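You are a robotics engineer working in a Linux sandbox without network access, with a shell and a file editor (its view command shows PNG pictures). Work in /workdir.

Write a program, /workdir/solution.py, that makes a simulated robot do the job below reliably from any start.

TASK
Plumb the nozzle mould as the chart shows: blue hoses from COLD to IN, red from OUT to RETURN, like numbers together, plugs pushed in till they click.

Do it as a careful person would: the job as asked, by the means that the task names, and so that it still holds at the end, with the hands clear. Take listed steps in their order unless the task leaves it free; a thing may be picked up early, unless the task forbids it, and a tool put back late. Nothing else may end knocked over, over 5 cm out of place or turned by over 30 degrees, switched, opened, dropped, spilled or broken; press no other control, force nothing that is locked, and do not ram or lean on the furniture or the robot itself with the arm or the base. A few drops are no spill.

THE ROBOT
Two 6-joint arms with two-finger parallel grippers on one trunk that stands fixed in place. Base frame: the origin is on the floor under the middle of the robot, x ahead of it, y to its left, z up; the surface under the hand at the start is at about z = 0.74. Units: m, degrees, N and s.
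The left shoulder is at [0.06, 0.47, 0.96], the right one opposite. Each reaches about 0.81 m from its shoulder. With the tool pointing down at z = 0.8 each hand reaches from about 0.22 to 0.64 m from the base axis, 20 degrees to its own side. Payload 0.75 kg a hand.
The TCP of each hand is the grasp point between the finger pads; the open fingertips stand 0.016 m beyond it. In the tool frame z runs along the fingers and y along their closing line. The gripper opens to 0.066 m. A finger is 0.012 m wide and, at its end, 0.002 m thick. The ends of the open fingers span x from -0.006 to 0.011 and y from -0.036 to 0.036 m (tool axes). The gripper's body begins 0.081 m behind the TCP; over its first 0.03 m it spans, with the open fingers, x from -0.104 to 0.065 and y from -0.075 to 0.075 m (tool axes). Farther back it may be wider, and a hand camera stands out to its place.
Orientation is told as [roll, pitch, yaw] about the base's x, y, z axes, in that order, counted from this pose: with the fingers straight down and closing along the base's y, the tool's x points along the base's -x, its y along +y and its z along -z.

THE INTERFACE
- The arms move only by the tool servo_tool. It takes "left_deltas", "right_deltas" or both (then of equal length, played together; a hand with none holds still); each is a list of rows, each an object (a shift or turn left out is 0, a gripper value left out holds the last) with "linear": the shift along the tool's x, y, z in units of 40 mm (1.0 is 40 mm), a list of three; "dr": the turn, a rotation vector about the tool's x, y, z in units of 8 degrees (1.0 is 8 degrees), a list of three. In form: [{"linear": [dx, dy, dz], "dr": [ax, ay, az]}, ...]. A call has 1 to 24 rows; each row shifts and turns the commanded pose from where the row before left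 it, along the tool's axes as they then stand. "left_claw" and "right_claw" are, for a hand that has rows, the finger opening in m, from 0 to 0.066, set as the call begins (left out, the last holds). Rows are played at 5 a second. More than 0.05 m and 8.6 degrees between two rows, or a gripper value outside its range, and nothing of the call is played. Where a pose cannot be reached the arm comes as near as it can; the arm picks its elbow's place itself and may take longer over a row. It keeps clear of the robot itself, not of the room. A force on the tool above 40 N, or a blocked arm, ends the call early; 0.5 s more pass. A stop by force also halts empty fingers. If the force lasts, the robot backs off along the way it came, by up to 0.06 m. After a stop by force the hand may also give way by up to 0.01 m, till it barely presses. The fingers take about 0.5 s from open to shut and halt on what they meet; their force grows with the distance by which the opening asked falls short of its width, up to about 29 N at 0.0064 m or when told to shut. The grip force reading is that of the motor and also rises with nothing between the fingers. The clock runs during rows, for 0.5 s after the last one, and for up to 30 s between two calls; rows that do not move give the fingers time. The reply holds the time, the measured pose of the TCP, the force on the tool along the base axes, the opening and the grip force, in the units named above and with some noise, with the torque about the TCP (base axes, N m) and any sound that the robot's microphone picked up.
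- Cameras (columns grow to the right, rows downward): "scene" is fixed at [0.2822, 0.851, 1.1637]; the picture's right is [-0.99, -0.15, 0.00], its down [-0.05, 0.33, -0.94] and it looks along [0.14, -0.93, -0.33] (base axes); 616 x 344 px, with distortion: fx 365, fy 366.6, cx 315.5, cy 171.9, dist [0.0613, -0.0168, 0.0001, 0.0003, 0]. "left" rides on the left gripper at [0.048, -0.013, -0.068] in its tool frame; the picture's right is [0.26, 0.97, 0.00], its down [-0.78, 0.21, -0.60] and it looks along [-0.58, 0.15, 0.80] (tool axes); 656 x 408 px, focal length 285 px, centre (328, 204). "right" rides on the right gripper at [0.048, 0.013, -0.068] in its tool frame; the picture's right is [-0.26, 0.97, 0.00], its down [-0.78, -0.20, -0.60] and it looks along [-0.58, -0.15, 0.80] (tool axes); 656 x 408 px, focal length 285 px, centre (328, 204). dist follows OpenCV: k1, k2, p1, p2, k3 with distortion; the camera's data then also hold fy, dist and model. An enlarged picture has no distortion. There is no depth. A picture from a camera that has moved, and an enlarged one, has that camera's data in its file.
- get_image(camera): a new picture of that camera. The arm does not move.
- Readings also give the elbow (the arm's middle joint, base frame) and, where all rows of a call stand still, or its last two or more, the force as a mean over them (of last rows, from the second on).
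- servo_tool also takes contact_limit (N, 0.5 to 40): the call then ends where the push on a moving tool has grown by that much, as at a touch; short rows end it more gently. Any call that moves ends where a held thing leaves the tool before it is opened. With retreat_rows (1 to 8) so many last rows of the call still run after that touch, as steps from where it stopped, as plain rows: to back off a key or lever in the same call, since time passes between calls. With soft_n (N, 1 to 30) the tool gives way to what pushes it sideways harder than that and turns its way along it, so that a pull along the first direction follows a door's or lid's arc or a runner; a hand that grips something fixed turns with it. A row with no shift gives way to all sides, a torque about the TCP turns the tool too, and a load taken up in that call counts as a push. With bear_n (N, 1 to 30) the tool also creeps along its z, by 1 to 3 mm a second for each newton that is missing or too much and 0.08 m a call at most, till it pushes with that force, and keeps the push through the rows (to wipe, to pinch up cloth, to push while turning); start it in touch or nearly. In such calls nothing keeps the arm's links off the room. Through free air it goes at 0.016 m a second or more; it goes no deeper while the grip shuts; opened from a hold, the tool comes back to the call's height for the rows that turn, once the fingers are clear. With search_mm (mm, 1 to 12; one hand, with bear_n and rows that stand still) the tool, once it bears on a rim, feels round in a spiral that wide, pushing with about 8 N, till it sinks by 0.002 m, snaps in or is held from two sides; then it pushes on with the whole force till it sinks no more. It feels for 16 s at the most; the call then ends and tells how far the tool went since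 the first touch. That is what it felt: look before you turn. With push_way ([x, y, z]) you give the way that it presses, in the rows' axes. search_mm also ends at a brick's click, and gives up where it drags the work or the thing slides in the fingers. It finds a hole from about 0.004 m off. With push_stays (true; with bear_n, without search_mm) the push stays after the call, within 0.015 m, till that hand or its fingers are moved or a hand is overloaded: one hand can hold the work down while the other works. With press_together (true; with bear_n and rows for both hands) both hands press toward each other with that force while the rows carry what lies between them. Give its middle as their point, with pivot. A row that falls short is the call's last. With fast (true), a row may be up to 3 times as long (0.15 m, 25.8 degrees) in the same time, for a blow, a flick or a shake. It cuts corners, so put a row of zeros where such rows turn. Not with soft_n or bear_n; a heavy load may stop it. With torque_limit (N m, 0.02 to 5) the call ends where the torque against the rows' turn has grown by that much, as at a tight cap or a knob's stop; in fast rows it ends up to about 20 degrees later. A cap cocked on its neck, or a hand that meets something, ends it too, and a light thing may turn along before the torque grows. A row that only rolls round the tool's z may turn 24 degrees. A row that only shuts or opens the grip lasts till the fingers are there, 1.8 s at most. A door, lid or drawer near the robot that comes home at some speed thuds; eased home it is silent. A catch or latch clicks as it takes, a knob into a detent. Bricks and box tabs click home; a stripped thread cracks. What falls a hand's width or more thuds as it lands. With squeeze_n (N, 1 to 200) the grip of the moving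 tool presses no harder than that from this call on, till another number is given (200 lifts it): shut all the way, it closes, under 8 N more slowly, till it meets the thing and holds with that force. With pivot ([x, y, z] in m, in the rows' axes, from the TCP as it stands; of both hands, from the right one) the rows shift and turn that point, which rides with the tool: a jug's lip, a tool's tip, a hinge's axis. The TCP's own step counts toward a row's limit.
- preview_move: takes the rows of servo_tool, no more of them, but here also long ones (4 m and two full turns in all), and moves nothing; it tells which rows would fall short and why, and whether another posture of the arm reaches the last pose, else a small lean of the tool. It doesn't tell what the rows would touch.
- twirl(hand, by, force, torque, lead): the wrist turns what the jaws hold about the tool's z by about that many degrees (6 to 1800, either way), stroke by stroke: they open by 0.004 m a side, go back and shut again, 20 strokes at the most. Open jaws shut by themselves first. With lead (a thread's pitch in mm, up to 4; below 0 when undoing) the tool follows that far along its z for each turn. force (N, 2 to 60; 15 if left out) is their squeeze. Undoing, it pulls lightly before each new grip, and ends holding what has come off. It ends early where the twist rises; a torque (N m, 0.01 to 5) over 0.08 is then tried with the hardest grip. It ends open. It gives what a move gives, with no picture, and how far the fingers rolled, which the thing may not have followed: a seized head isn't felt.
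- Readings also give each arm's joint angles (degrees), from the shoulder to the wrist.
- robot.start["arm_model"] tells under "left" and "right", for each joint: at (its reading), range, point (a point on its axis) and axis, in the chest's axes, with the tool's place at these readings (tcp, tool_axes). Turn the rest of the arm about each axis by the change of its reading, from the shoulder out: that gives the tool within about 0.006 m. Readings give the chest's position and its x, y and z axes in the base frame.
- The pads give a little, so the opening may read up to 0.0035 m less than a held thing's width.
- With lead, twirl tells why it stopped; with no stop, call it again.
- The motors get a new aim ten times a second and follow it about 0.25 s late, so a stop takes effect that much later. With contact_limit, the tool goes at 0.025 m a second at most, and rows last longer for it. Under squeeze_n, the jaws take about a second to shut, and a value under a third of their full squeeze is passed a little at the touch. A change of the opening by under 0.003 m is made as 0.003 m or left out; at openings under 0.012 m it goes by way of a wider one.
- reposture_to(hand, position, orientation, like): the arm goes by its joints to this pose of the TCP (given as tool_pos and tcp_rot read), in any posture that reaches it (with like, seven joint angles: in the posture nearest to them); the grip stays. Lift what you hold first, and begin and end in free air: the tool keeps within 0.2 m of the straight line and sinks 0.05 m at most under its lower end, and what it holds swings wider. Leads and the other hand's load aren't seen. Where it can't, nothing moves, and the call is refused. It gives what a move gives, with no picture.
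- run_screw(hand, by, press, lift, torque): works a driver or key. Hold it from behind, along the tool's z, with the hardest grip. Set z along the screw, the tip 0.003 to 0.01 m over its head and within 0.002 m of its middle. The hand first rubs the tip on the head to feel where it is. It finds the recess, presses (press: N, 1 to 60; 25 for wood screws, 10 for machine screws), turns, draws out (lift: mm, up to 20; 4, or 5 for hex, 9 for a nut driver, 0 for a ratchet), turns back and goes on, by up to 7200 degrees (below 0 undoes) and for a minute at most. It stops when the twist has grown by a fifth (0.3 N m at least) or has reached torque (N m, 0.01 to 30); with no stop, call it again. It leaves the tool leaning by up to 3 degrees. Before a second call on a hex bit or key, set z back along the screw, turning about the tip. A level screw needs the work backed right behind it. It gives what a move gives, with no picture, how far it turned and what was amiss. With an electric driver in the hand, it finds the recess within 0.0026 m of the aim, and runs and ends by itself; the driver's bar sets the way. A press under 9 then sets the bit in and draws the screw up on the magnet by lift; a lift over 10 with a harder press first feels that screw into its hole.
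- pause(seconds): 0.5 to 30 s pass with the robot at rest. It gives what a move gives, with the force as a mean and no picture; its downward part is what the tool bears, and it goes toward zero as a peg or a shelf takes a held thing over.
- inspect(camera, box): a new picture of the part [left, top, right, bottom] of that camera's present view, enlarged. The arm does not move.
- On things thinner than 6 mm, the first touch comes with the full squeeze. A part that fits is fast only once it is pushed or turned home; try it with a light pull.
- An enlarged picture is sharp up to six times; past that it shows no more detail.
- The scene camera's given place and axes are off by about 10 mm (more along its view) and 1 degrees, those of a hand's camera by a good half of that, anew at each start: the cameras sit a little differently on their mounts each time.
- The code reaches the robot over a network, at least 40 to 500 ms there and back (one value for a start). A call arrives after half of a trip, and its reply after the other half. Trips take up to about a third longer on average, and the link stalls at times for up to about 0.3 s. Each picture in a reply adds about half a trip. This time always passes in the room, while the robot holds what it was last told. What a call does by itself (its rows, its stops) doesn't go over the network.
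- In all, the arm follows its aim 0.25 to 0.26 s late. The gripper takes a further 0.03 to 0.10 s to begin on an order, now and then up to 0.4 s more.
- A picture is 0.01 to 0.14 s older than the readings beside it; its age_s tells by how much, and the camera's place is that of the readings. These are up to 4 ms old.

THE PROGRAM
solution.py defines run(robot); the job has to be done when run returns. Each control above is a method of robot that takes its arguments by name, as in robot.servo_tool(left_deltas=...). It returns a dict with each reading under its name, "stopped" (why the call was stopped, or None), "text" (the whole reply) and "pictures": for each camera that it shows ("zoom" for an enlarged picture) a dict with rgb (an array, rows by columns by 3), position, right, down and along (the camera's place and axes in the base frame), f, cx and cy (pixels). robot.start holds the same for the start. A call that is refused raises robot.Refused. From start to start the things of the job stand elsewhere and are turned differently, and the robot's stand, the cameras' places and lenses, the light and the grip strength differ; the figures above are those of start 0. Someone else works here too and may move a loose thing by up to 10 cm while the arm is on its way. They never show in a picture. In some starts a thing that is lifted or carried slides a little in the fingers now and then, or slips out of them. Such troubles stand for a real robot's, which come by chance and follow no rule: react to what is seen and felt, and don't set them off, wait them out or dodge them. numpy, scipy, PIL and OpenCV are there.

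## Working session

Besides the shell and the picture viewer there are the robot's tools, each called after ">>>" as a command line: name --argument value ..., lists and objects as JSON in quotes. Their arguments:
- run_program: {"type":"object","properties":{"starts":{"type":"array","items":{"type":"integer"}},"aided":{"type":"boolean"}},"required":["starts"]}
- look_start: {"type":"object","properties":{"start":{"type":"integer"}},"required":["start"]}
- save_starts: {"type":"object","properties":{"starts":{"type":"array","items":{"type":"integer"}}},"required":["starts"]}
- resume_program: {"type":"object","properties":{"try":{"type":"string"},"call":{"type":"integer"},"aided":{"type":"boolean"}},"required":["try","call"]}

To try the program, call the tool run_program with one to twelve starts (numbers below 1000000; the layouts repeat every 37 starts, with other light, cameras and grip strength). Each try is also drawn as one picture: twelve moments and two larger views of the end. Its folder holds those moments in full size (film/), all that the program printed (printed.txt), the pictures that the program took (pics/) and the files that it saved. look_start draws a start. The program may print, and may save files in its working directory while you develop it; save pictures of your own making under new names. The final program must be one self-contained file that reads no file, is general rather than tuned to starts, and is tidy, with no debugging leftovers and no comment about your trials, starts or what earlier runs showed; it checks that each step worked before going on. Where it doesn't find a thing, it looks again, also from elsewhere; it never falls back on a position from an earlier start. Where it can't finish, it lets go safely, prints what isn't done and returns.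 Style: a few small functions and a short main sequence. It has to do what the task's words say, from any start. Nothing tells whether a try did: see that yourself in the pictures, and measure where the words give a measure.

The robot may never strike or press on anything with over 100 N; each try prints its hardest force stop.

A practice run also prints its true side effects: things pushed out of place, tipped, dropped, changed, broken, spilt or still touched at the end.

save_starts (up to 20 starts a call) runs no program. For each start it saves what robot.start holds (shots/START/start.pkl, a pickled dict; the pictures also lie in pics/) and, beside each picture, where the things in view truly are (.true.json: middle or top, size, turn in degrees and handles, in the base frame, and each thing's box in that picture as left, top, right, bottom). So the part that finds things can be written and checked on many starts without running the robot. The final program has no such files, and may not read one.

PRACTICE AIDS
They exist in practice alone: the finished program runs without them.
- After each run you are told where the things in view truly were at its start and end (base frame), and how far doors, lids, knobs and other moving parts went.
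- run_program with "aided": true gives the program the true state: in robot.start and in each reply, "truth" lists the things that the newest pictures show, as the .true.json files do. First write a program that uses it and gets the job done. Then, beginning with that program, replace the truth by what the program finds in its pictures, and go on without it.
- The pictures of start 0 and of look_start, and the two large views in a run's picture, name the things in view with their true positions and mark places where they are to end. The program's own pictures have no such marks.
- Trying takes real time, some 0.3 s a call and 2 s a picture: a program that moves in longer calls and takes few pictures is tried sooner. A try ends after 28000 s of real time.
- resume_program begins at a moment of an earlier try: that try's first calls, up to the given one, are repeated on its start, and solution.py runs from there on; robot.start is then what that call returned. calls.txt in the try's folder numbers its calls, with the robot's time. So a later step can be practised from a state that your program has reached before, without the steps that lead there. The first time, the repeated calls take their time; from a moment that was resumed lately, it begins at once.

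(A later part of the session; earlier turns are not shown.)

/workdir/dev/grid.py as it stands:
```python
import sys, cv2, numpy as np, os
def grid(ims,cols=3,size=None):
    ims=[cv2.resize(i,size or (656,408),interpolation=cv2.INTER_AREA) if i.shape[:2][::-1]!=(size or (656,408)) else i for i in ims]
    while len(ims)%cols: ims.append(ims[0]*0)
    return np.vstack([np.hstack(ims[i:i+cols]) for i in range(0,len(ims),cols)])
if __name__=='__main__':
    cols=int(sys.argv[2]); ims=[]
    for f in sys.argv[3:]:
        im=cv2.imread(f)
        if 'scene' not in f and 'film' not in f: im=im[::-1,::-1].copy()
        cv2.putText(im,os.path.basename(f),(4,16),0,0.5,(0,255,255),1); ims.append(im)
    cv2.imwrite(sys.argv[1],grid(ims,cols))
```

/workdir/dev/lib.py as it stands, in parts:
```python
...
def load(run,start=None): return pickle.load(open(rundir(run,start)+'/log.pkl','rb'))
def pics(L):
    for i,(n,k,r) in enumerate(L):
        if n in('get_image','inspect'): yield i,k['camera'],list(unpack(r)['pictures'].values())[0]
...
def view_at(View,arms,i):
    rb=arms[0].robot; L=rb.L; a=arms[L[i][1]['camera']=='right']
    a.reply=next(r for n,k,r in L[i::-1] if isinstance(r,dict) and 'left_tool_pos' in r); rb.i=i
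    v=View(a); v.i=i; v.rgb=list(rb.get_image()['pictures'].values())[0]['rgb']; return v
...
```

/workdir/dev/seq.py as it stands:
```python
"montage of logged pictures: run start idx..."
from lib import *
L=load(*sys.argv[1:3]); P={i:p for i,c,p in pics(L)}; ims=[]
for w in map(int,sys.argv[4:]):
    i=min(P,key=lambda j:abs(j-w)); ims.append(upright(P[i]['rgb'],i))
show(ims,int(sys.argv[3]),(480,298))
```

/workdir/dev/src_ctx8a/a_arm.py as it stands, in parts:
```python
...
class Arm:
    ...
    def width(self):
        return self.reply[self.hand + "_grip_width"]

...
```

>>> run_program --starts '[111,112,114,117,119,122,127,128]'

```text
start 111: the program ran to its end; ended at 1263 s after 560 calls; force stops 0; side effects: none; picture: runs/047_start111/film.png
truly, at the start (base frame, m): blue hose middle [0.428, 0.173, 0.748]; blue hose plug middle [0.467, 0.358, 0.748], turned -41.0 degrees; blue hose plug middle [0.512, 0.002, 0.748], turned -129.0 degrees; blue hose middle [0.341, 0.155, 0.745]; blue hose plug middle [0.404, 0.332, 0.748], turned -48.0 degrees; blue hose plug middle [0.41, -0.019, 0.748], turned -130.0 degrees; blue hose middle [0.436, 0.157, 0.745]; blue hose plug middle [0.509, 0.33, 0.748], turned -50.0 degrees; blue hose plug middle [0.496, -0.02, 0.748], turned -131.0 degrees; red hose middle [0.246, -0.261, 0.743]; red hose plug middle [0.296, -0.081, 0.748], turned -44.0 degrees; red hose plug middle [0.327, -0.43, 0.748], turned -126.0 degrees; red hose middle [0.441, -0.351, 0.745]; red hose plug middle [0.489, -0.17, 0.748], turned -43.0 degrees; red hose plug middle [0.525, -0.519, 0.748], turned -124.0 degrees; red hose middle [0.385, -0.277, 0.747]
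truly, at the end (base frame, m): blue hose middle [0.453, 0.176, 0.778]; blue hose plug middle [0.544, 0.3, 0.79], turned -90.0 degrees; blue hose plug middle [0.545, 0.053, 0.79], turned -91.0 degrees; blue hose middle [0.453, 0.085, 0.782]; blue hose plug middle [0.545, 0.21, 0.79], turned -90.0 degrees; blue hose plug middle [0.545, -0.038, 0.79], turned -89.0 degrees; blue hose middle [0.454, 0.132, 0.775]; blue hose plug middle [0.545, 0.255, 0.79], turned -90.0 degrees; blue hose plug middle [0.545, 0.008, 0.79], turned -91.0 degrees; red hose middle [0.452, -0.207, 0.783]; red hose plug middle [0.545, -0.083, 0.79], turned -89.0 degrees; red hose plug middle [0.544, -0.33, 0.79], turned -90.0 degrees; red hose middle [0.454, -0.296, 0.776]; red hose plug middle [0.545, -0.173, 0.79], turned -90.0 degrees; red hose plug middle [0.545, -0.42, 0.79], turned -90.0 degrees; red hose middle [0.453, -0.251, 0.779]
calls 842 real 1175 cpu 236

start 112: the program ran to its end; ended at 1188 s after 578 calls; force stops 0; side effects: none; picture: runs/047_start112/film.png
truly, at the start (base frame, m): blue hose middle [0.276, 0.15, 0.745]; blue hose plug middle [0.297, 0.336, 0.748], turned -35.0 degrees; blue hose plug middle [0.383, -0.004, 0.748], turned -117.0 degrees; blue hose middle [0.37, 0.165, 0.745]; blue hose plug middle [0.436, 0.341, 0.748], turned -49.0 degrees; blue hose plug middle [0.436, -0.011, 0.748], turned -131.0 degrees; blue hose middle [0.426, 0.12, 0.745]; blue hose plug middle [0.482, 0.299, 0.748], turned -46.0 degrees; blue hose plug middle [0.501, -0.052, 0.748], turned -128.0 degrees; red hose middle [0.265, -0.264, 0.745]; red hose plug middle [0.343, -0.094, 0.748], turned -53.0 degrees; red hose plug middle [0.317, -0.444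, 0.748], turned -135.0 degrees; red hose middle [0.449, -0.38, 0.751]; red hose plug middle [0.504, -0.201, 0.748], turned -46.0 degrees; red hose plug middle [0.523, -0.551, 0.748], turned -128.0 degrees; red hose middle [0.395, -0.308, 0.745]
truly, at the end (base frame, m): blue hose middle [0.453, 0.086, 0.782]; blue hose plug middle [0.545, 0.21, 0.79], turned -90.0 degrees; blue hose plug middle [0.545, -0.038, 0.79], turned -90.0 degrees; blue hose middle [0.453, 0.131, 0.778]; blue hose plug middle [0.544, 0.255, 0.79], turned -90.0 degrees; blue hose plug middle [0.545, 0.008, 0.79], turned -91.0 degrees; blue hose middle [0.454, 0.177, 0.775]; blue hose plug middle [0.545, 0.3, 0.79], turned -91.0 degrees; blue hose plug middle [0.545, 0.053, 0.79], turned -91.0 degrees; red hose middle [0.452, -0.207, 0.783]; red hose plug middle [0.545, -0.083, 0.79], turned -89.0 degrees; red hose plug middle [0.545, -0.33, 0.79], turned -90.0 degrees; red hose middle [0.454, -0.297, 0.784]; red hose plug middle [0.545, -0.173, 0.79], turned -90.0 degrees; red hose plug middle [0.545, -0.42, 0.79], turned -90.0 degrees; red hose middle [0.454, -0.251, 0.777]
calls 868 real 1189 cpu 252

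start 114: the program ran to its end; ended at 1187 s after 643 calls; force stops 0; side effects: none; picture: runs/047_start114/film.png
truly, at the start (base frame, m): blue hose middle [0.4, 0.245, 0.748]; blue hose plug middle [0.432, 0.425, 0.748], turned -41.0 degrees; blue hose plug middle [0.508, 0.097, 0.748], turned -113.0 degrees; blue hose middle [0.33, 0.157, 0.747]; blue hose plug middle [0.402, 0.327, 0.748], turned -53.0 degrees; blue hose plug middle [0.396, -0.017, 0.748], turned -131.0 degrees; blue hose middle [0.439, 0.207, 0.745]; blue hose plug middle [0.514, 0.377, 0.748], turned -56.0 degrees; blue hose plug middle [0.491, 0.024, 0.748], turned -140.0 degrees; red hose middle [0.322, -0.195, 0.747]; red hose plug middle [0.325, -0.008, 0.748], turned -29.0 degrees; red hose plug middle [0.446, -0.334, 0.748], turned -109.0 degrees; red hose middle [0.439, -0.358, 0.745]; red hose plug middle [0.523, -0.19, 0.748], turned -55.0 degrees; red hose middle [0.418, -0.216, 0.751]; red hose plug middle [0.453, -0.035, 0.748], turned -40.0 degrees
truly, at the end (base frame, m): blue hose middle [0.453, 0.176, 0.778]; blue hose plug middle [0.544, 0.3, 0.79], turned -91.0 degrees; blue hose plug middle [0.544, 0.053, 0.79], turned -91.0 degrees; blue hose middle [0.453, 0.086, 0.783]; blue hose plug middle [0.545, 0.21, 0.79], turned -91.0 degrees; blue hose plug middle [0.545, -0.038, 0.79], turned -90.0 degrees; blue hose middle [0.454, 0.132, 0.774]; blue hose plug middle [0.545, 0.255, 0.79], turned -90.0 degrees; blue hose plug middle [0.545, 0.008, 0.79], turned -92.0 degrees; red hose middle [0.453, -0.208, 0.78]; red hose plug middle [0.545, -0.083, 0.79], turned -89.0 degrees; red hose plug middle [0.545, -0.33, 0.79], turned -89.0 degrees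; red hose middle [0.454, -0.297, 0.777]; red hose plug middle [0.545, -0.173, 0.79], turned -89.0 degrees; red hose plug middle [0.545, -0.42, 0.79], turned -90.0 degrees; red hose middle [0.453, -0.248, 0.79]
calls 953 real 1239 cpu 283

start 117: the program ran to its end; ended at 1341 s after 601 calls; force stops 0; side effects: none; picture: runs/047_start117/film.png
truly, at the start (base frame, m): blue hose middle [0.276, 0.143, 0.745]; blue hose plug middle [0.329, 0.323, 0.748], turned -45.0 degrees; blue hose plug middle [0.355, -0.027, 0.748], turned -127.0 degrees; blue hose middle [0.413, 0.236, 0.747]; blue hose plug middle [0.494, 0.402, 0.748], turned -56.0 degrees; blue hose plug middle [0.473, 0.061, 0.748], turned -131.0 degrees; blue hose middle [0.45, 0.121, 0.745]; blue hose plug middle [0.515, 0.297, 0.748], turned -50.0 degrees; blue hose plug middle [0.516, -0.055, 0.748], turned -131.0 degrees; red hose middle [0.273, -0.29, 0.745]; red hose plug middle [0.317, -0.108, 0.748], turned -42.0 degrees; red hose plug middle [0.36, -0.456, 0.748], turned -124.0 degrees; red hose middle [0.48, -0.381, 0.745]; red hose plug middle [0.476, -0.194, 0.748], turned -27.0 degrees; red hose middle [0.372, -0.259, 0.745]; red hose plug middle [0.416, -0.077, 0.748], turned -42.0 degrees
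truly, at the end (base frame, m): blue hose middle [0.453, 0.086, 0.783]; blue hose plug middle [0.545, 0.21, 0.79], turned -90.0 degrees; blue hose plug middle [0.545, -0.038, 0.79], turned -89.0 degrees; blue hose middle [0.453, 0.176, 0.778]; blue hose plug middle [0.545, 0.053, 0.79], turned -91.0 degrees; blue hose middle [0.454, 0.132, 0.774]; blue hose plug middle [0.544, 0.255, 0.79], turned -90.0 degrees; blue hose plug middle [0.545, 0.008, 0.79], turned -92.0 degrees; red hose middle [0.453, -0.207, 0.783]; red hose plug middle [0.545, -0.083, 0.79], turned -89.0 degrees; red hose plug middle [0.545, -0.33, 0.79], turned -89.0 degrees; red hose middle [0.454, -0.297, 0.776]; red hose plug middle [0.545, -0.173, 0.79], turned -90.0 degrees; red hose plug middle [0.545, -0.42, 0.79], turned -89.0 degrees; red hose middle [0.453, -0.251, 0.78]; red hose plug middle [0.545, -0.128, 0.79], turned -89.0 degrees
calls 911 real 1237 cpu 236

start 119: the program ran to its end; ended at 1127 s after 571 calls; force stops 0; side effects: none; picture: runs/047_start119/film.png
truly, at the start (base frame, m): blue hose middle [0.386, 0.239, 0.748]; blue hose plug middle [0.398, 0.423, 0.748], turned -35.0 degrees; blue hose plug middle [0.506, 0.095, 0.748], turned -112.0 degrees; blue hose middle [0.38, 0.167, 0.749]; blue hose plug middle [0.452, 0.343, 0.748], turned -48.0 degrees; blue hose plug middle [0.435, -0.011, 0.748], turned -132.0 degrees; blue hose middle [0.428, 0.177, 0.745]; blue hose plug middle [0.489, 0.355, 0.748], turned -47.0 degrees; blue hose plug middle [0.5, 0.005, 0.748], turned -127.0 degrees; red hose middle [0.385, -0.305, 0.748]; red hose plug middle [0.525, -0.195, 0.748], turned -87.0 degrees; red hose plug middle [0.385, -0.483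, 0.748], turned -147.0 degrees; red hose middle [0.37, -0.285, 0.748]; red hose plug middle [0.435, -0.11, 0.748], turned -50.0 degrees; red hose plug middle [0.436, -0.461, 0.748], turned -132.0 degrees; red hose middle [0.436, -0.281, 0.745]
truly, at the end (base frame, m): blue hose middle [0.453, 0.175, 0.777]; blue hose plug middle [0.545, 0.3, 0.79], turned -90.0 degrees; blue hose plug middle [0.545, 0.053, 0.79], turned -91.0 degrees; blue hose middle [0.452, 0.087, 0.78]; blue hose plug middle [0.545, 0.21, 0.79], turned -90.0 degrees; blue hose plug middle [0.544, -0.037, 0.79], turned -92.0 degrees; blue hose middle [0.454, 0.132, 0.773]; blue hose plug middle [0.545, 0.255, 0.79], turned -90.0 degrees; blue hose plug middle [0.544, 0.008, 0.79], turned -92.0 degrees; red hose middle [0.453, -0.296, 0.778]; red hose plug middle [0.545, -0.173, 0.79], turned -90.0 degrees; red hose plug middle [0.545, -0.42, 0.79], turned -90.0 degrees; red hose middle [0.453, -0.207, 0.782]; red hose plug middle [0.545, -0.083, 0.79], turned -90.0 degrees; red hose plug middle [0.545, -0.33, 0.79], turned -90.0 degrees; red hose middle [0.454, -0.251, 0.775]
calls 879 real 1210 cpu 228

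start 122: the program ran to its end; ended at 1227 s after 593 calls; force stops 1, the hardest at 40 N; side effects: none; picture: runs/047_start122/film.png
truly, at the start (base frame, m): blue hose middle [0.431, 0.175, 0.748]; blue hose plug middle [0.47, 0.356, 0.748], turned -43.0 degrees; blue hose plug middle [0.524, 0.012, 0.748], turned -124.0 degrees; blue hose middle [0.297, 0.174, 0.745]; blue hose plug middle [0.402, 0.329, 0.748], turned -62.0 degrees; blue hose plug middle [0.321, -0.012, 0.748], turned -144.0 degrees; blue hose middle [0.431, 0.179, 0.745]; blue hose plug middle [0.523, 0.344, 0.748], turned -56.0 degrees; blue hose plug middle [0.474, -0.001, 0.748], turned -135.0 degrees; red hose middle [0.265, -0.246, 0.744]; red hose plug middle [0.363, -0.086, 0.748], turned -60.0 degrees; red hose plug middle [0.296, -0.431, 0.748], turned -142.0 degrees; red hose middle [0.439, -0.368, 0.745]; red hose plug middle [0.501, -0.192, 0.748], turned -48.0 degrees; red hose plug middle [0.508, -0.543, 0.748], turned -130.0 degrees; red hose middle [0.389, -0.303, 0.747]
truly, at the end (base frame, m): blue hose middle [0.453, 0.177, 0.778]; blue hose plug middle [0.544, 0.3, 0.79], turned -90.0 degrees; blue hose plug middle [0.545, 0.053, 0.79], turned -91.0 degrees; blue hose middle [0.452, 0.131, 0.782]; blue hose plug middle [0.544, 0.255, 0.79], turned -90.0 degrees; blue hose plug middle [0.545, 0.008, 0.79], turned -91.0 degrees; blue hose middle [0.453, 0.087, 0.774]; blue hose plug middle [0.545, 0.21, 0.79], turned -90.0 degrees; blue hose plug middle [0.543, -0.037, 0.79], turned -92.0 degrees; red hose middle [0.453, -0.207, 0.782]; red hose plug middle [0.545, -0.083, 0.79], turned -89.0 degrees; red hose plug middle [0.545, -0.33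, 0.79], turned -90.0 degrees; red hose middle [0.454, -0.296, 0.776]; red hose plug middle [0.545, -0.173, 0.79], turned -90.0 degrees; red hose plug middle [0.544, -0.42, 0.79], turned -90.0 degrees; red hose middle [0.453, -0.251, 0.779]
calls 883 real 1184 cpu 257

start 127: the program ran to its end; ended at 1251 s after 610 calls; force stops 0; side effects: none; picture: runs/047_start127/film.png
truly, at the start (base frame, m): blue hose middle [0.313, 0.26, 0.749]; blue hose plug middle [0.291, 0.44, 0.748], turned -24.0 degrees; blue hose plug middle [0.462, 0.155, 0.748], turned -94.0 degrees; blue hose middle [0.32, 0.268, 0.745]; blue hose plug middle [0.388, 0.442, 0.748], turned -50.0 degrees; blue hose plug middle [0.385, 0.091, 0.748], turned -134.0 degrees; blue hose middle [0.393, 0.245, 0.745]; blue hose plug middle [0.463, 0.419, 0.748], turned -51.0 degrees; blue hose plug middle [0.454, 0.068, 0.748], turned -132.0 degrees; red hose middle [0.411, -0.285, 0.745]; red hose plug middle [0.453, -0.102, 0.748], turned -42.0 degrees; red hose plug middle [0.493, -0.452, 0.748], turned -124.0 degrees; red hose middle [0.294, -0.172, 0.745]; red hose plug middle [0.372, 0.0, 0.748], turned -51.0 degrees; red hose plug middle [0.348, -0.348, 0.748], turned -131.0 degrees; red hose middle [0.261, -0.121, 0.748]
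truly, at the end (base frame, m): blue hose middle [0.403, 0.276, 0.783]; blue hose plug middle [0.495, 0.4, 0.79], turned -90.0 degrees; blue hose plug middle [0.495, 0.152, 0.79], turned -90.0 degrees; blue hose middle [0.403, 0.187, 0.778]; blue hose plug middle [0.495, 0.31, 0.79], turned -90.0 degrees; blue hose plug middle [0.495, 0.063, 0.79], turned -91.0 degrees; blue hose middle [0.405, 0.232, 0.774]; blue hose plug middle [0.495, 0.355, 0.79], turned -90.0 degrees; blue hose plug middle [0.495, 0.108, 0.79], turned -91.0 degrees; red hose middle [0.406, -0.199, 0.782]; red hose plug middle [0.495, -0.073, 0.79], turned -89.0 degrees; red hose plug middle [0.495, -0.32, 0.79], turned -90.0 degrees; red hose middle [0.403, -0.153, 0.78]; red hose plug middle [0.495, -0.028, 0.79], turned -89.0 degrees; red hose plug middle [0.495, -0.275, 0.79], turned -91.0 degrees; red hose middle [0.405, -0.099, 0.779]
calls 904 real 1251 cpu 271

start 128: the program ran to its end; ended at 1127 s after 589 calls; force stops 1, the hardest at 40 N; side effects: none; picture: runs/047_start128/film.png
truly, at the start (base frame, m): blue hose middle [0.231, -0.017, 0.739]; blue hose plug middle [0.292, 0.16, 0.748], turned -47.0 degrees; blue hose plug middle [0.301, -0.19, 0.748], turned -129.0 degrees; blue hose middle [0.454, 0.144, 0.745]; blue hose plug middle [0.524, 0.318, 0.748], turned -50.0 degrees; blue hose plug middle [0.516, -0.033, 0.748], turned -132.0 degrees; blue hose middle [0.388, 0.037, 0.747]; blue hose plug middle [0.46, 0.208, 0.748], turned -55.0 degrees; blue hose plug middle [0.451, -0.139, 0.748], turned -132.0 degrees; red hose middle [0.424, -0.494, 0.748]; red hose plug middle [0.514, -0.338, 0.748], turned -61.0 degrees; red hose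 plug middle [0.487, -0.661, 0.748], turned -125.0 degrees; red hose middle [0.343, -0.385, 0.745]; red hose plug middle [0.418, -0.21, 0.748], turned -51.0 degrees; red hose plug middle [0.387, -0.571, 0.748], turned -142.0 degrees; red hose middle [0.432, -0.361, 0.745]
truly, at the end (base frame, m): blue hose middle [0.453, -0.014, 0.783]; blue hose plug middle [0.545, 0.11, 0.79], turned -90.0 degrees; blue hose plug middle [0.545, -0.137, 0.79], turned -90.0 degrees; blue hose middle [0.454, 0.077, 0.775]; blue hose plug middle [0.545, 0.2, 0.79], turned -90.0 degrees; blue hose plug middle [0.545, -0.047, 0.79], turned -92.0 degrees; blue hose middle [0.454, 0.031, 0.779]; blue hose plug middle [0.545, -0.092, 0.79], turned -90.0 degrees; red hose middle [0.453, -0.351, 0.781]; red hose plug middle [0.545, -0.227, 0.79], turned -90.0 degrees; red hose plug middle [0.545, -0.475, 0.79], turned -90.0 degrees; red hose middle [0.453, -0.307, 0.784]; red hose plug middle [0.545, -0.183, 0.79], turned -90.0 degrees; red hose plug middle [0.545, -0.43, 0.79], turned -90.0 degrees; red hose middle [0.454, -0.396, 0.777]; red hose plug middle [0.545, -0.273, 0.79], turned -90.0 degrees
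calls 886 real 1119 cpu 230
```

```bash
cd /workdir/dev; python3 sumr.py 47; cat > stops.py <<'E'
"force stops and idle rounds of a run"
from lib import *
for d in sorted(glob.glob(f'/workdir/runs/{int(sys.argv[1]):03d}_start*'),key=lambda d:int(d.split('start')[-1])):
    L=pickle.load(open(d+'/log.pkl','rb')); last=None; scans_=0; idle=0
    for i,(n,k,r) in enumerate(L):
        if n=='note':
            last=(k,r)
            if k=='scan': scans_+=1
            if k in('MOVE','TUG'): idle=max(idle,scans_); scans_=0
        elif isinstance(r,dict) and r.get('stopped'):
            h='left' if 'left_deltas' in k else 'right'
            print(d[-12:],i,last[0],str(last[1])[:70],r['stopped'][:30],r[h+'_tool_pos'],r[h+'_ft_force'],{a:b for a,b in k.items() if 'claw' in a})
    if idle>6: print(d[-12:],'idle scans',idle)
E
python3 stops.py 47
```

```text
111 : 22 21 10 <294 b6 m9> 20 <366 b6 m11> 11 12 01 00 02 30 31 32
112 : 21 22 10 20 11 12 02 01 [610 00 e0 f  None3] 00 30 31 32
114 : 22 [165 21 e0 f  None3] 21 11 10 12 [497 20 e0 f  None3] 20 01 02 00 31 32 30
117 : 22 21 10 11 12 20 01' 02 00 30 31 32
119 : <86 r6 m16> 21 <162 r6 m19> 22' 20 11 10 12 02 01 00 31 30 32
122 : 22 [168 21 e0 f  None3] 12 10 11 21 20 02 00 01 30 31 32
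127 : 10 11 22 21 12 20 01 02 00 31 32 {831 TUG 128} p4.6 30
128 : 22 21 11 12 20 10 02 01' 00 30 32 31
047_start114 509   grip (14.4, 31.0, array([-8.0549, -0.42  , 15.0998])) stopped in row 8 (right hand): [0.3552, -0.0365, 0.8244] [1.7, 0.4, 1.0] {}
047_start122 179   grip (14.4, 32.1, array([-11.1651,  -3.5519,  15.4737])) stopped in row 8 (right hand): [0.4412, -0.1281, 0.8302] [3.2, 5.2, 0.7] {}
047_start122 252 DONE ('home',) stopped in row 5 (left hand):  [0.4997, -0.0218, 0.8061] [-6.4, 6.2, 0.3] {}
047_start128 491   push (20, -5, array([ 9.442 , -1.0709, -0.1508]), array([ 0.1344, -0.2539]) stopped in row 2 (left hand):  [0.5243, -0.0449, 0.7977] [-6.9, 9.9, 3.3] {}
```

```bash
cd /workdir/dev; python3 - <<'E'
from lib import *
for s,a,b in ((114,508,514),(122,178,183),(122,244,256),(128,488,497)):
    L=load(47,s); print(s)
    for i in range(a,b):
        n,k,r=L[i]
        if n=='note': print(' ',i,k,str(r)[:90].replace('array','')); continue
        if 'left_tool_pos' not in r: continue
        h='left' if 'left_deltas' in k or k.get('hand')=='left' else 'right'
        print(' ',i,n[:6],len(k.get(h+'_deltas',[])),k.get(h+'_claw',''),r[h+'_tool_pos'],r[h+'_ft_force'],r[h+'_grip_width'],r.get('heard') or '',(r['stopped'] or '')[30:130])
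E
```

```text
114
  508   grip (14.4, 31.0, ([-8.0549, -0.42  , 15.0998]))
  509 servo_ 14  [0.3552, -0.0365, 0.8244] [1.7, 0.4, 1.0] 0.0   the held thing left the tool; the commanded pose is now the measured one
  510 DONE (None,)
  511 servo_ 3 0.034 [0.3548, -0.0363, 0.8243] [-1.6, -2.3, 0.6] 0.0339  
  512 servo_ 9  [0.3374, -0.0542, 0.9292] [0.9, 0.8, -5.6] 0.0339  
  513 repost 0  [0.3376, -0.0548, 0.927] [0.1, 1.0, 3.4] 0.0339  
122
  178   grip (14.4, 32.1, ([-11.1651,  -3.5519,  15.4737]))
  179 servo_ 10  [0.4412, -0.1281, 0.8302] [3.2, 5.2, 0.7] 0.0   the held thing left the tool; the commanded pose is now the measured one
  180 DONE (None,)
  181 servo_ 3 0.034 [0.4411, -0.1282, 0.8302] [3.1, 2.7, 0.3] 0.0338  
  182 servo_ 9  [0.415, -0.1379, 0.9345] [0.1, 0.4, -7.0] 0.0338  
122
  244   push (16, -1, ([9.9551, 1.4677, 0.3272]), ([ 0.1801, -0.2957]), [-22.1, 9.3, 4.9], ''
  245 servo_ 2  [0.5197, -0.0379, 0.8066] [-29.1, 15.1, 5.0] 0.0144  
  246   push (18, -3, ([10.6144,  1.5052, -0.2043]), ([ 0.2691, -0.225 ]), [-29.1, 15.1, 5.0]
  247 servo_ 2  [0.5238, -0.0373, 0.8076] [-22.6, 8.6, 2.1] 0.0144 snap 
  248   push (20, -5, ([14.8849,  1.9344,  1.2312]), ([0.0754, 0.5826]), [-22.6, 8.6, 2.1], '
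  249 servo_ 3  [0.5237, -0.0391, 0.8065] [12.7, -15.2, 4.5] 0.0144  
  250 DONE ('home',)
  251 servo_ 3 0.034 [0.5218, -0.0345, 0.7998] [2.1, -3.4, 1.1] 0.0342  
  252 servo_ 9  [0.4997, -0.0218, 0.8061] [-6.4, 6.2, 0.3] 0.0346  the force on the tool passed its limit at 40 N (the readings are from after the stop); the commanded
  253 servo_ 7  [0.5008, -0.0141, 0.8841] [1.9, -1.7, -6.6] 0.0342  
  254 repost 0  [0.4999, -0.0133, 0.8786] [1.1, -1.2, 3.1] 0.0342  
  255 servo_ 3 0.066 [0.4995, -0.0131, 0.8775] [0.3, -0.9, 4.0] 0.0661  
128
  488   push (18, -3, ([ 8.9605, -0.8442,  0.5135]), ([ 0.1848, -0.1396]), [-28.1, 17.5, 6.4]
  489 servo_ 2  [0.5242, -0.0453, 0.7979] [-29.2, 18.4, 7.6] 0.0144  
  490   push (20, -5, ([ 9.442 , -1.0709, -0.1508]), ([ 0.1344, -0.2539]), [-29.2, 18.4, 7.6]
  491 servo_ 2  [0.5243, -0.0449, 0.7977] [-6.9, 9.9, 3.3] 0.0144  the force on the tool passed its limit at 40 N (the readings are from after the stop); the commanded
  492   push (21, -6, ([ 9.5372, -0.6414, -0.3438]), ([ 0.1406, -0.2007]), [-6.9, 9.9, 3.3], 
  493 servo_ 2  [0.5246, -0.0457, 0.7975] [-21.4, 6.5, -0.8] 0.0144  
  494   push (22, -7, ([ 9.8354, -1.4429, -0.6142]), ([ 0.2254, -0.4042]), [-21.4, 6.5, -0.8]
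  495 servo_ 2  [0.5247, -0.0459, 0.7975] [-24.1, 11.9, -2.2] 0.0144  
  496   push (23, -8, ([ 9.9367, -1.5949, -0.6607]), ([ 0.3654, -0.534 ]), [-24.1, 11.9, -2.2
```

```bash
cd /workdir/dev; awk '$1>=205 && $1<=250' ../runs/047_start122/notes.txt | grep -v "plugs\|glide" | cut -c1-130 | head -12; python3 - <<'E'
from lib import *
L=load(47,122)
for i in (249,251,252,253):
    n,k,r=L[i]; print(i,r['left_tcp_rot'],r['left_joint angles'],r['left_torque'],r['time_s'], np.round([x['linear'] for x in k['left_deltas']],2).tolist()[:5])
P=[i for i,c,p in pics(L) if 195<i<275]; print(P)
E
python3 seq.py 47 122 3 197 199 222 260 262 264
```

```text
210 scan red 6 [(85, [(0, 4), (1, 2), (3, 5)]), (343, [(0, 0), (1, 2), (3, 5), (4, 4)])]
213 MOVE 27 [0.466 0.003 0.747] (1, 2) left 25 0 -24
218 hover 0.99 [-0.3 -0.4  0.1] [465.5   3.  747.4]
222   down [-2.9  2.6 -0.3]
224   grip 14.4 31.8 [-9.7 -1.4 15. ]
228 look 0.82 [-2.   0.4  0.1] [-0.1 -0.1 -0.1]
229 socket 1.0 [ 0.   0.2 -0.4]
230 strain 12 8
234   enter [ 1.3 -0.9 -0.9]
236   push 5 0 [ 1.7 -0.3 -1.2] [ 0.2 -0.5] [-19.0, 16.4, 5.3]  
238   push 9 0 [ 4.   0.3 -1. ] [-0.1 -0.2] [-17.9, 10.8, 2.1]  
240   push 12 0 [7.9 1.4 0.5] [-0.   0.3] [-14.2, 3.4, 2.8]  
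249 [-30.4, -23.7, 12.4] [48.7, 57.8, 0.0, 52.7, -6.3, 32.0, 58.6] [0.15, -0.05, -0.02] 435.8 [[0.89, -0.32, 0.02], [0.88, -0.35, 0.06], [0.0, 0.0, -0.0]]
251 [-29.5, -22.9, 12.4] [48.4, 57.8, 0.0, 53.6, -5.8, 32.2, 58.5] [-0.16, -0.19, -0.07] 437.4 [[0.0, 0.0, -0.0], [0.0, 0.0, -0.0], [0.0, 0.0, -0.0]]
252 [-28.4, -21.8, 12.3] [49.2, 52.1, 0.0, 63.1, -6.8, 29.8, 60.7] [-0.1, 0.0, 0.05] 439.0 [[0.03, 0.03, -0.3], [0.03, 0.03, -0.3], [0.03, 0.03, -0.3], [-0.07, -0.08, -0.3], [-0.06, -0.08, -0.3]]
253 [-27.6, -22.0, 12.0] [48.8, 44.7, 0.0, 61.4, -5.6, 39.5, 58.4] [-0.15, -0.17, 0.01] 441.2 [[-0.13, -0.16, -0.29], [-0.13, -0.16, -0.3], [-0.13, -0.16, -0.29], [-0.14, -0.16, -0.29], [-0.13, -0.16, -0.29]]
[201, 203, 205, 207, 209, 217, 227, 257, 259, 261, 263, 265, 271, 273]
```

View /workdir/view/a.png

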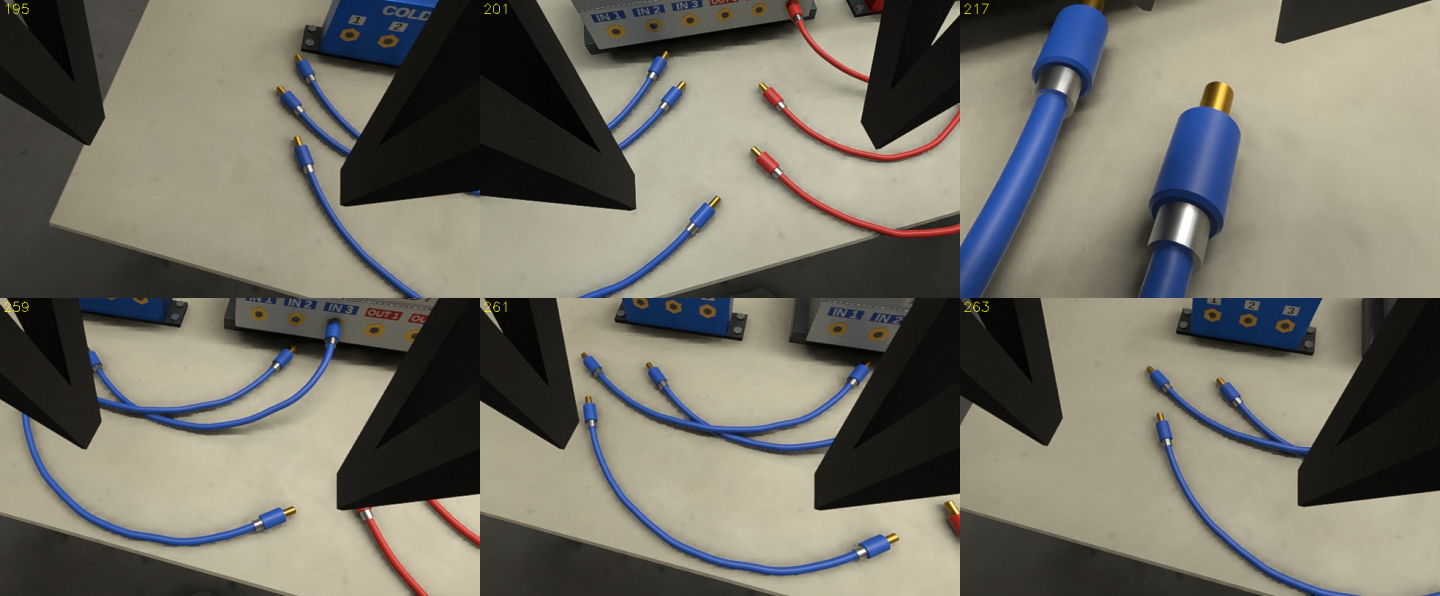

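>>> run_program --starts '[129,130,131,133,134,135,136,137]'

```text
start 129: the program ran to its end; ended at 972 s after 560 calls; force stops 0; side effects: none; picture: runs/048_start129/film.png
truly, at the start (base frame, m): blue hose middle [0.342, 0.172, 0.748]; blue hose plug middle [0.372, 0.355, 0.748], turned -39.0 degrees; blue hose plug middle [0.443, 0.013, 0.748], turned -120.0 degrees; blue hose middle [0.298, 0.116, 0.747]; blue hose plug middle [0.367, 0.29, 0.748], turned -51.0 degrees; blue hose plug middle [0.364, -0.059, 0.748], turned -132.0 degrees; blue hose middle [0.391, 0.103, 0.745]; blue hose plug middle [0.456, 0.278, 0.748], turned -49.0 degrees; blue hose plug middle [0.458, -0.072, 0.748], turned -130.0 degrees; red hose middle [0.291, -0.265, 0.747]; red hose plug middle [0.291, -0.081, 0.748], turned -31.0 degrees; red hose plug middle [0.419, -0.402, 0.748], turned -109.0 degrees; red hose middle [0.261, -0.239, 0.748]; red hose plug middle [0.393, -0.12, 0.748], turned -82.0 degrees; red hose plug middle [0.275, -0.416, 0.748], turned -141.0 degrees; red hose middle [0.367, -0.344, 0.745]
truly, at the end (base frame, m): blue hose middle [0.403, 0.126, 0.778]; blue hose plug middle [0.495, 0.25, 0.79], turned -90.0 degrees; blue hose plug middle [0.495, 0.003, 0.79], turned -91.0 degrees; blue hose middle [0.403, 0.036, 0.782]; blue hose plug middle [0.495, -0.088, 0.79], turned -90.0 degrees; blue hose middle [0.404, 0.081, 0.774]; blue hose plug middle [0.495, -0.043, 0.79], turned -90.0 degrees; red hose middle [0.403, -0.256, 0.78]; red hose plug middle [0.495, -0.133, 0.79], turned -90.0 degrees; red hose plug middle [0.495, -0.38, 0.79], turned -90.0 degrees; red hose middle [0.402, -0.301, 0.785]; red hose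 plug middle [0.494, -0.178, 0.79], turned -90.0 degrees; red hose plug middle [0.495, -0.425, 0.79], turned -90.0 degrees; red hose middle [0.403, -0.345, 0.777]; red hose plug middle [0.495, -0.223, 0.79], turned -90.0 degrees; red hose plug middle [0.494, -0.47, 0.79], turned -90.0 degrees
calls 835 real 876 cpu 163

start 130: the program ran to its end; ended at 1171 s after 550 calls; force stops 0; side effects: none; picture: runs/048_start130/film.png
truly, at the start (base frame, m): blue hose middle [0.382, 0.172, 0.752]; blue hose plug middle [0.452, 0.347, 0.748], turned -50.0 degrees; blue hose plug middle [0.444, -0.004, 0.748], turned -132.0 degrees; blue hose middle [0.311, 0.117, 0.745]; blue hose plug middle [0.385, 0.29, 0.748], turned -52.0 degrees; blue hose plug middle [0.369, -0.061, 0.748], turned -134.0 degrees; blue hose middle [0.39, 0.087, 0.745]; blue hose plug middle [0.444, 0.267, 0.748], turned -45.0 degrees; blue hose plug middle [0.468, -0.083, 0.748], turned -127.0 degrees; red hose middle [0.327, -0.39, 0.747]; red hose plug middle [0.434, -0.238, 0.748], turned -66.0 degrees; red hose plug middle [0.348, -0.576, 0.748], turned -144.0 degrees; red hose middle [0.235, -0.272, 0.746]; red hose plug middle [0.281, -0.093, 0.748], turned -43.0 degrees; red hose plug middle [0.329, -0.429, 0.748], turned -117.0 degrees; red hose middle [0.403, -0.332, 0.745]
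truly, at the end (base frame, m): blue hose middle [0.403, 0.126, 0.782]; blue hose plug middle [0.495, 0.003, 0.79], turned -91.0 degrees; blue hose middle [0.403, 0.037, 0.783]; blue hose plug middle [0.495, -0.087, 0.79], turned -90.0 degrees; blue hose middle [0.404, 0.081, 0.773]; blue hose plug middle [0.494, 0.205, 0.79], turned -91.0 degrees; blue hose plug middle [0.495, -0.043, 0.79], turned -90.0 degrees; red hose middle [0.404, -0.346, 0.777]; red hose plug middle [0.495, -0.223, 0.79], turned -90.0 degrees; red hose plug middle [0.494, -0.47, 0.79], turned -89.0 degrees; red hose middle [0.403, -0.302, 0.782]; red hose plug middle [0.495, -0.178, 0.79], turned -90.0 degrees; red hose plug middle [0.495, -0.425, 0.79], turned -90.0 degrees; red hose middle [0.405, -0.256, 0.773]; red hose plug middle [0.495, -0.133, 0.79], turned -89.0 degrees; red hose plug middle [0.495, -0.38, 0.79], turned -90.0 degrees
calls 825 real 992 cpu 185

start 131: the program ran to its end; ended at 1275 s after 588 calls; force stops 0; side effects: none; picture: runs/048_start131/film.png
truly, at the start (base frame, m): blue hose middle [0.227, 0.089, 0.737]; blue hose plug middle [0.294, 0.264, 0.748], turned -50.0 degrees; blue hose plug middle [0.29, -0.087, 0.748], turned -132.0 degrees; blue hose middle [0.345, 0.15, 0.745]; blue hose plug middle [0.403, 0.329, 0.748], turned -46.0 degrees; blue hose plug middle [0.419, -0.022, 0.748], turned -128.0 degrees; blue hose middle [0.404, 0.207, 0.746]; blue hose plug middle [0.46, 0.389, 0.748], turned -46.0 degrees; blue hose plug middle [0.478, 0.039, 0.748], turned -128.0 degrees; red hose middle [0.276, -0.239, 0.745]; red hose plug middle [0.361, -0.072, 0.748], turned -56.0 degrees; red hose plug middle [0.321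, -0.421, 0.748], turned -138.0 degrees; red hose middle [0.347, -0.314, 0.745]; red hose plug middle [0.401, -0.134, 0.748], turned -45.0 degrees; red hose plug middle [0.425, -0.485, 0.748], turned -127.0 degrees; red hose middle [0.428, -0.262, 0.745]
truly, at the end (base frame, m): blue hose middle [0.452, 0.086, 0.783]; blue hose plug middle [0.545, 0.21, 0.79], turned -90.0 degrees; blue hose plug middle [0.544, -0.038, 0.79], turned -90.0 degrees; blue hose middle [0.453, 0.131, 0.779]; blue hose plug middle [0.545, 0.255, 0.79], turned -90.0 degrees; blue hose plug middle [0.545, 0.008, 0.79], turned -91.0 degrees; blue hose middle [0.453, 0.172, 0.779]; blue hose plug middle [0.544, 0.3, 0.79], turned -90.0 degrees; blue hose plug middle [0.545, 0.053, 0.79], turned -91.0 degrees; red hose middle [0.453, -0.251, 0.784]; red hose plug middle [0.545, -0.128, 0.79], turned -90.0 degrees; red hose plug middle [0.545, -0.375, 0.79], turned -90.0 degrees; red hose middle [0.453, -0.206, 0.779]; red hose plug middle [0.545, -0.083, 0.79], turned -89.0 degrees; red hose plug middle [0.545, -0.33, 0.79], turned -90.0 degrees; red hose middle [0.454, -0.296, 0.776]
calls 891 real 1124 cpu 227

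start 133: the program ran to its end; ended at 1106 s after 603 calls; force stops 0; side effects: none; picture: runs/048_start133/film.png
truly, at the start (base frame, m): blue hose middle [0.227, 0.045, 0.745]; blue hose plug middle [0.261, 0.23, 0.748], turned -39.0 degrees; blue hose plug middle [0.322, -0.116, 0.748], turned -121.0 degrees; blue hose middle [0.389, 0.127, 0.745]; blue hose plug middle [0.478, 0.292, 0.748], turned -58.0 degrees; blue hose plug middle [0.429, -0.056, 0.748], turned -138.0 degrees; blue hose middle [0.365, 0.054, 0.748]; blue hose plug middle [0.445, 0.218, 0.748], turned -57.0 degrees; blue hose plug middle [0.429, -0.118, 0.748], turned -130.0 degrees; red hose middle [0.223, -0.342, 0.745]; red hose plug middle [0.309, -0.175, 0.748], turned -56.0 degrees; red hose middle [0.347, -0.438, 0.745]; red hose plug middle [0.428, -0.272, 0.748], turned -54.0 degrees; red hose plug middle [0.411, -0.607, 0.748], turned -125.0 degrees; red hose middle [0.351, -0.331, 0.748]; red hose plug middle [0.444, -0.178, 0.748], turned -66.0 degrees
truly, at the end (base frame, m): blue hose middle [0.403, -0.014, 0.783]; blue hose plug middle [0.495, 0.11, 0.79], turned -90.0 degrees; blue hose plug middle [0.495, -0.137, 0.79], turned -90.0 degrees; blue hose middle [0.404, 0.076, 0.775]; blue hose plug middle [0.495, 0.2, 0.79], turned -91.0 degrees; blue hose plug middle [0.495, -0.047, 0.79], turned -90.0 degrees; blue hose middle [0.403, 0.031, 0.78]; blue hose plug middle [0.495, 0.155, 0.79], turned -90.0 degrees; blue hose plug middle [0.495, -0.092, 0.79], turned -90.0 degrees; red hose middle [0.403, -0.351, 0.784]; red hose plug middle [0.495, -0.228, 0.79], turned -90.0 degrees; red hose plug middle [0.495, -0.475, 0.79], turned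 -90.0 degrees; red hose middle [0.404, -0.396, 0.777]; red hose plug middle [0.495, -0.273, 0.79], turned -89.0 degrees; red hose plug middle [0.495, -0.52, 0.79], turned -90.0 degrees; red hose middle [0.403, -0.306, 0.78]
calls 905 real 1006 cpu 192

start 134: the program ran to its end; ended at 1274 s after 643 calls; force stops 3, the hardest at 40 N; side effects: none; picture: runs/048_start134/film.png
truly, at the start (base frame, m): blue hose middle [0.458, 0.257, 0.749]; blue hose plug middle [0.558, 0.412, 0.748], turned -61.0 degrees; blue hose plug middle [0.484, 0.069, 0.748], turned -143.0 degrees; blue hose middle [0.358, 0.167, 0.745]; blue hose plug middle [0.423, 0.343, 0.748], turned -49.0 degrees; blue hose plug middle [0.425, -0.008, 0.748], turned -131.0 degrees; blue hose middle [0.423, 0.169, 0.745]; blue hose plug middle [0.481, 0.347, 0.748], turned -46.0 degrees; blue hose plug middle [0.497, -0.004, 0.748], turned -128.0 degrees; red hose middle [0.443, -0.366, 0.753]; red hose plug middle [0.521, -0.195, 0.748], turned -53.0 degrees; red hose plug middle [0.494, -0.545, 0.748], turned -135.0 degrees; red hose middle [0.348, -0.288, 0.745]; red hose plug middle [0.398, -0.107, 0.748], turned -44.0 degrees; red hose plug middle [0.428, -0.457, 0.748], turned -126.0 degrees; red hose middle [0.431, -0.247, 0.745]
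truly, at the end (base frame, m): blue hose middle [0.454, 0.181, 0.781]; blue hose plug middle [0.545, 0.3, 0.79], turned -91.0 degrees; blue hose plug middle [0.545, 0.053, 0.79], turned -91.0 degrees; blue hose middle [0.453, 0.086, 0.782]; blue hose plug middle [0.545, 0.21, 0.79], turned -90.0 degrees; blue hose plug middle [0.545, -0.037, 0.79], turned -91.0 degrees; blue hose middle [0.454, 0.132, 0.774]; blue hose plug middle [0.545, 0.255, 0.79], turned -90.0 degrees; blue hose plug middle [0.544, 0.008, 0.79], turned -92.0 degrees; red hose middle [0.453, -0.297, 0.789]; red hose plug middle [0.545, -0.173, 0.79], turned -90.0 degrees; red hose plug middle [0.545, -0.42, 0.79], turned -90.0 degrees; red hose middle [0.453, -0.206, 0.78]; red hose plug middle [0.545, -0.083, 0.79], turned -89.0 degrees; red hose plug middle [0.545, -0.33, 0.79], turned -90.0 degrees; red hose middle [0.454, -0.251, 0.776]
calls 962 real 1183 cpu 247

start 135: the program ran to its end; ended at 1391 s after 624 calls; force stops 0; side effects: none; picture: runs/048_start135/film.png
truly, at the start (base frame, m): blue hose middle [0.387, 0.242, 0.751]; blue hose plug middle [0.48, 0.404, 0.748], turned -59.0 degrees; blue hose plug middle [0.421, 0.058, 0.748], turned -141.0 degrees; blue hose middle [0.295, 0.147, 0.745]; blue hose plug middle [0.347, 0.327, 0.748], turned -44.0 degrees; blue hose plug middle [0.375, -0.023, 0.748], turned -126.0 degrees; blue hose middle [0.363, 0.166, 0.745]; blue hose plug middle [0.408, 0.348, 0.748], turned -42.0 degrees; blue hose plug middle [0.449, 0.0, 0.748], turned -124.0 degrees; red hose middle [0.339, -0.287, 0.75]; red hose plug middle [0.486, -0.168, 0.748], turned -78.0 degrees; red hose plug middle [0.295, -0.471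, 0.748], turned -166.0 degrees; red hose middle [0.32, -0.285, 0.745]; red hose plug middle [0.386, -0.109, 0.748], turned -49.0 degrees; red hose plug middle [0.386, -0.461, 0.748], turned -132.0 degrees; red hose middle [0.383, -0.267, 0.745]
truly, at the end (base frame, m): blue hose middle [0.404, 0.177, 0.779]; blue hose plug middle [0.495, 0.3, 0.79], turned -90.0 degrees; blue hose plug middle [0.495, 0.053, 0.79], turned -91.0 degrees; blue hose middle [0.403, 0.086, 0.783]; blue hose plug middle [0.495, 0.21, 0.79], turned -90.0 degrees; blue hose plug middle [0.495, -0.037, 0.79], turned -90.0 degrees; blue hose middle [0.403, 0.132, 0.779]; blue hose plug middle [0.495, 0.255, 0.79], turned -90.0 degrees; blue hose plug middle [0.495, 0.008, 0.79], turned -92.0 degrees; red hose middle [0.403, -0.296, 0.782]; red hose plug middle [0.495, -0.173, 0.79], turned -90.0 degrees; red hose plug middle [0.495, -0.42, 0.79], turned -90.0 degrees; red hose middle [0.403, -0.206, 0.778]; red hose plug middle [0.495, -0.083, 0.79], turned -90.0 degrees; red hose plug middle [0.495, -0.33, 0.79], turned -90.0 degrees; red hose middle [0.405, -0.252, 0.775]
calls 926 real 1171 cpu 239

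start 136: the program ran to its end; ended at 1186 s after 583 calls; force stops 0; side effects: none; picture: runs/048_start136/film.png
truly, at the start (base frame, m): blue hose middle [0.255, 0.1, 0.744]; blue hose plug middle [0.322, 0.275, 0.748], turned -50.0 degrees; blue hose plug middle [0.319, -0.076, 0.748], turned -132.0 degrees; blue hose middle [0.425, 0.211, 0.745]; blue hose plug middle [0.512, 0.044, 0.748], turned -126.0 degrees; blue hose middle [0.43, 0.116, 0.748]; blue hose plug middle [0.476, 0.299, 0.748], turned -41.0 degrees; blue hose plug middle [0.513, -0.051, 0.748], turned -124.0 degrees; red hose middle [0.313, -0.279, 0.745]; red hose plug middle [0.386, -0.106, 0.748], turned -51.0 degrees; red hose plug middle [0.371, -0.457, 0.748], turned -133.0 degrees; red hose middle [0.413, -0.334, 0.745]; red hose plug middle [0.51, -0.179, 0.748], turned -63.0 degrees; red hose plug middle [0.459, -0.511, 0.748], turned -134.0 degrees; red hose middle [0.43, -0.275, 0.748]; red hose plug middle [0.51, -0.106, 0.748], turned -54.0 degrees
truly, at the end (base frame, m): blue hose middle [0.452, 0.132, 0.782]; blue hose plug middle [0.545, 0.255, 0.79], turned -91.0 degrees; blue hose plug middle [0.544, 0.008, 0.79], turned -91.0 degrees; blue hose middle [0.454, 0.177, 0.774]; blue hose plug middle [0.545, 0.3, 0.79], turned -91.0 degrees; blue hose plug middle [0.545, 0.053, 0.79], turned -92.0 degrees; blue hose middle [0.453, 0.086, 0.779]; blue hose plug middle [0.545, 0.21, 0.79], turned -90.0 degrees; blue hose plug middle [0.545, -0.038, 0.79], turned -90.0 degrees; red hose middle [0.452, -0.207, 0.783]; red hose plug middle [0.545, -0.083, 0.79], turned -89.0 degrees; red hose plug middle [0.545, -0.33, 0.79], turned -90.0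 degrees; red hose middle [0.454, -0.296, 0.776]; red hose plug middle [0.545, -0.173, 0.79], turned -89.0 degrees; red hose plug middle [0.544, -0.42, 0.79], turned -89.0 degrees; red hose middle [0.453, -0.252, 0.779]
calls 877 real 1000 cpu 193

start 137: the program ran to its end; ended at 1297 s after 623 calls; force stops 0; side effects: none; picture: runs/048_start137/film.png
truly, at the start (base frame, m): blue hose middle [0.229, 0.06, 0.745]; blue hose plug middle [0.258, 0.245, 0.748], turned -37.0 degrees; blue hose plug middle [0.329, -0.099, 0.748], turned -119.0 degrees; blue hose middle [0.347, 0.186, 0.748]; blue hose plug middle [0.404, 0.362, 0.748], turned -48.0 degrees; blue hose plug middle [0.428, 0.019, 0.748], turned -126.0 degrees; blue hose middle [0.379, 0.138, 0.745]; blue hose plug middle [0.459, 0.308, 0.748], turned -55.0 degrees; blue hose plug middle [0.43, -0.042, 0.748], turned -135.0 degrees; red hose middle [0.23, -0.353, 0.745]; red hose plug middle [0.285, -0.173, 0.748], turned -46.0 degrees; red hose plug middle [0.306, -0.524, 0.748], turned -128.0 degrees; red hose middle [0.406, -0.4, 0.751]; red hose plug middle [0.461, -0.22, 0.748], turned -46.0 degrees; red hose plug middle [0.48, -0.571, 0.748], turned -128.0 degrees; red hose middle [0.324, -0.276, 0.745]
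truly, at the end (base frame, m): blue hose middle [0.403, 0.081, 0.782]; blue hose plug middle [0.495, 0.205, 0.79], turned -90.0 degrees; blue hose plug middle [0.495, -0.043, 0.79], turned -90.0 degrees; blue hose middle [0.403, 0.125, 0.778]; blue hose plug middle [0.495, 0.25, 0.79], turned -90.0 degrees; blue hose plug middle [0.495, 0.003, 0.79], turned -91.0 degrees; blue hose middle [0.405, 0.036, 0.774]; blue hose plug middle [0.495, 0.16, 0.79], turned -90.0 degrees; blue hose plug middle [0.495, -0.088, 0.79], turned -90.0 degrees; red hose middle [0.402, -0.257, 0.784]; red hose plug middle [0.495, -0.133, 0.79], turned -90.0 degrees; red hose plug middle [0.495, -0.38, 0.79], turned -90.0 degrees; red hose middle [0.403, -0.346, 0.783]; red hose plug middle [0.495, -0.223, 0.79], turned -90.0 degrees; red hose plug middle [0.494, -0.47, 0.79], turned -90.0 degrees; red hose middle [0.404, -0.301, 0.777]
calls 930 real 1125 cpu 209
```

```bash
cd /workdir/dev; python3 sumr.py 48; python3 stops.py 48
```

```text
129 : 11 12 10 22 21 20 02 01 00 30 32 31
130 : 11 12 10 20 22 21 01 00 02 30 31 32
131 : 22 21 10 11 12 20 [518 02 e1 f26  home] 00 01 30 31 32
133 : 10 11 12 22 [368 21 e0 f  None3] 21 20 02 01 00 30 31 32
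134 : <86 r5 m59> 22 21 [265 20 e1 f  None3] 11 10 12 20 01 00 02 31 30 32
135 : 10 <143 b6 m3> 22 <217 b6 m2> 21 <293 b6 m3> 20 <367 b6 m5> 11 12 [493 02 e0 f  None3] [529 01 e0 f  None3] 02 00 01 [737 31 e0 f  None3] 31 30 32
136 : 10 21 22 12 20 11 02 01 00 30 31 32
137 : 22 21 12 10 11' 20 [548 02 e0 f  None3] 02 01 00 30 31 32
048_start134 531   push (20, -5, array([9.74  , 0.6689, 1.1724]), array([0.272, 0.099]), [-31. stopped in row 2 (left hand):  [0.5241, -0.037, 0.7987] [5.5, -6.6, 0.4] {}
048_start134 537   push (23, -8, array([10.2837, -0.1118,  0.2523]), array([ 0.0558, -0.1903]) stopped in row 2 (left hand):  [0.5243, -0.0369, 0.7993] [5.2, -7.1, 1.4] {}
048_start134 541   push (24, -9, array([12.775 ,  0.141 ,  1.1656]), array([-0.2733,  0.3314]) stopped in row 2 (left hand):  [0.528, -0.0361, 0.8002] [0.8, -0.9, 0.6] {}
048_start135 541   grip (14.5, 32.1, array([-6.5289,  1.4645, 19.8562])) stopped in row 8 (left hand):  [0.3683, 0.2891, 0.8265] [2.7, -2.9, 1.4] {}
048_start135 748   grip (14.5, 32.1, array([-8.8713,  0.1033, 16.8425])) stopped in row 11 (right hand) [0.4204, -0.3793, 0.8268] [0.4, 0.2, 0.9] {}
```

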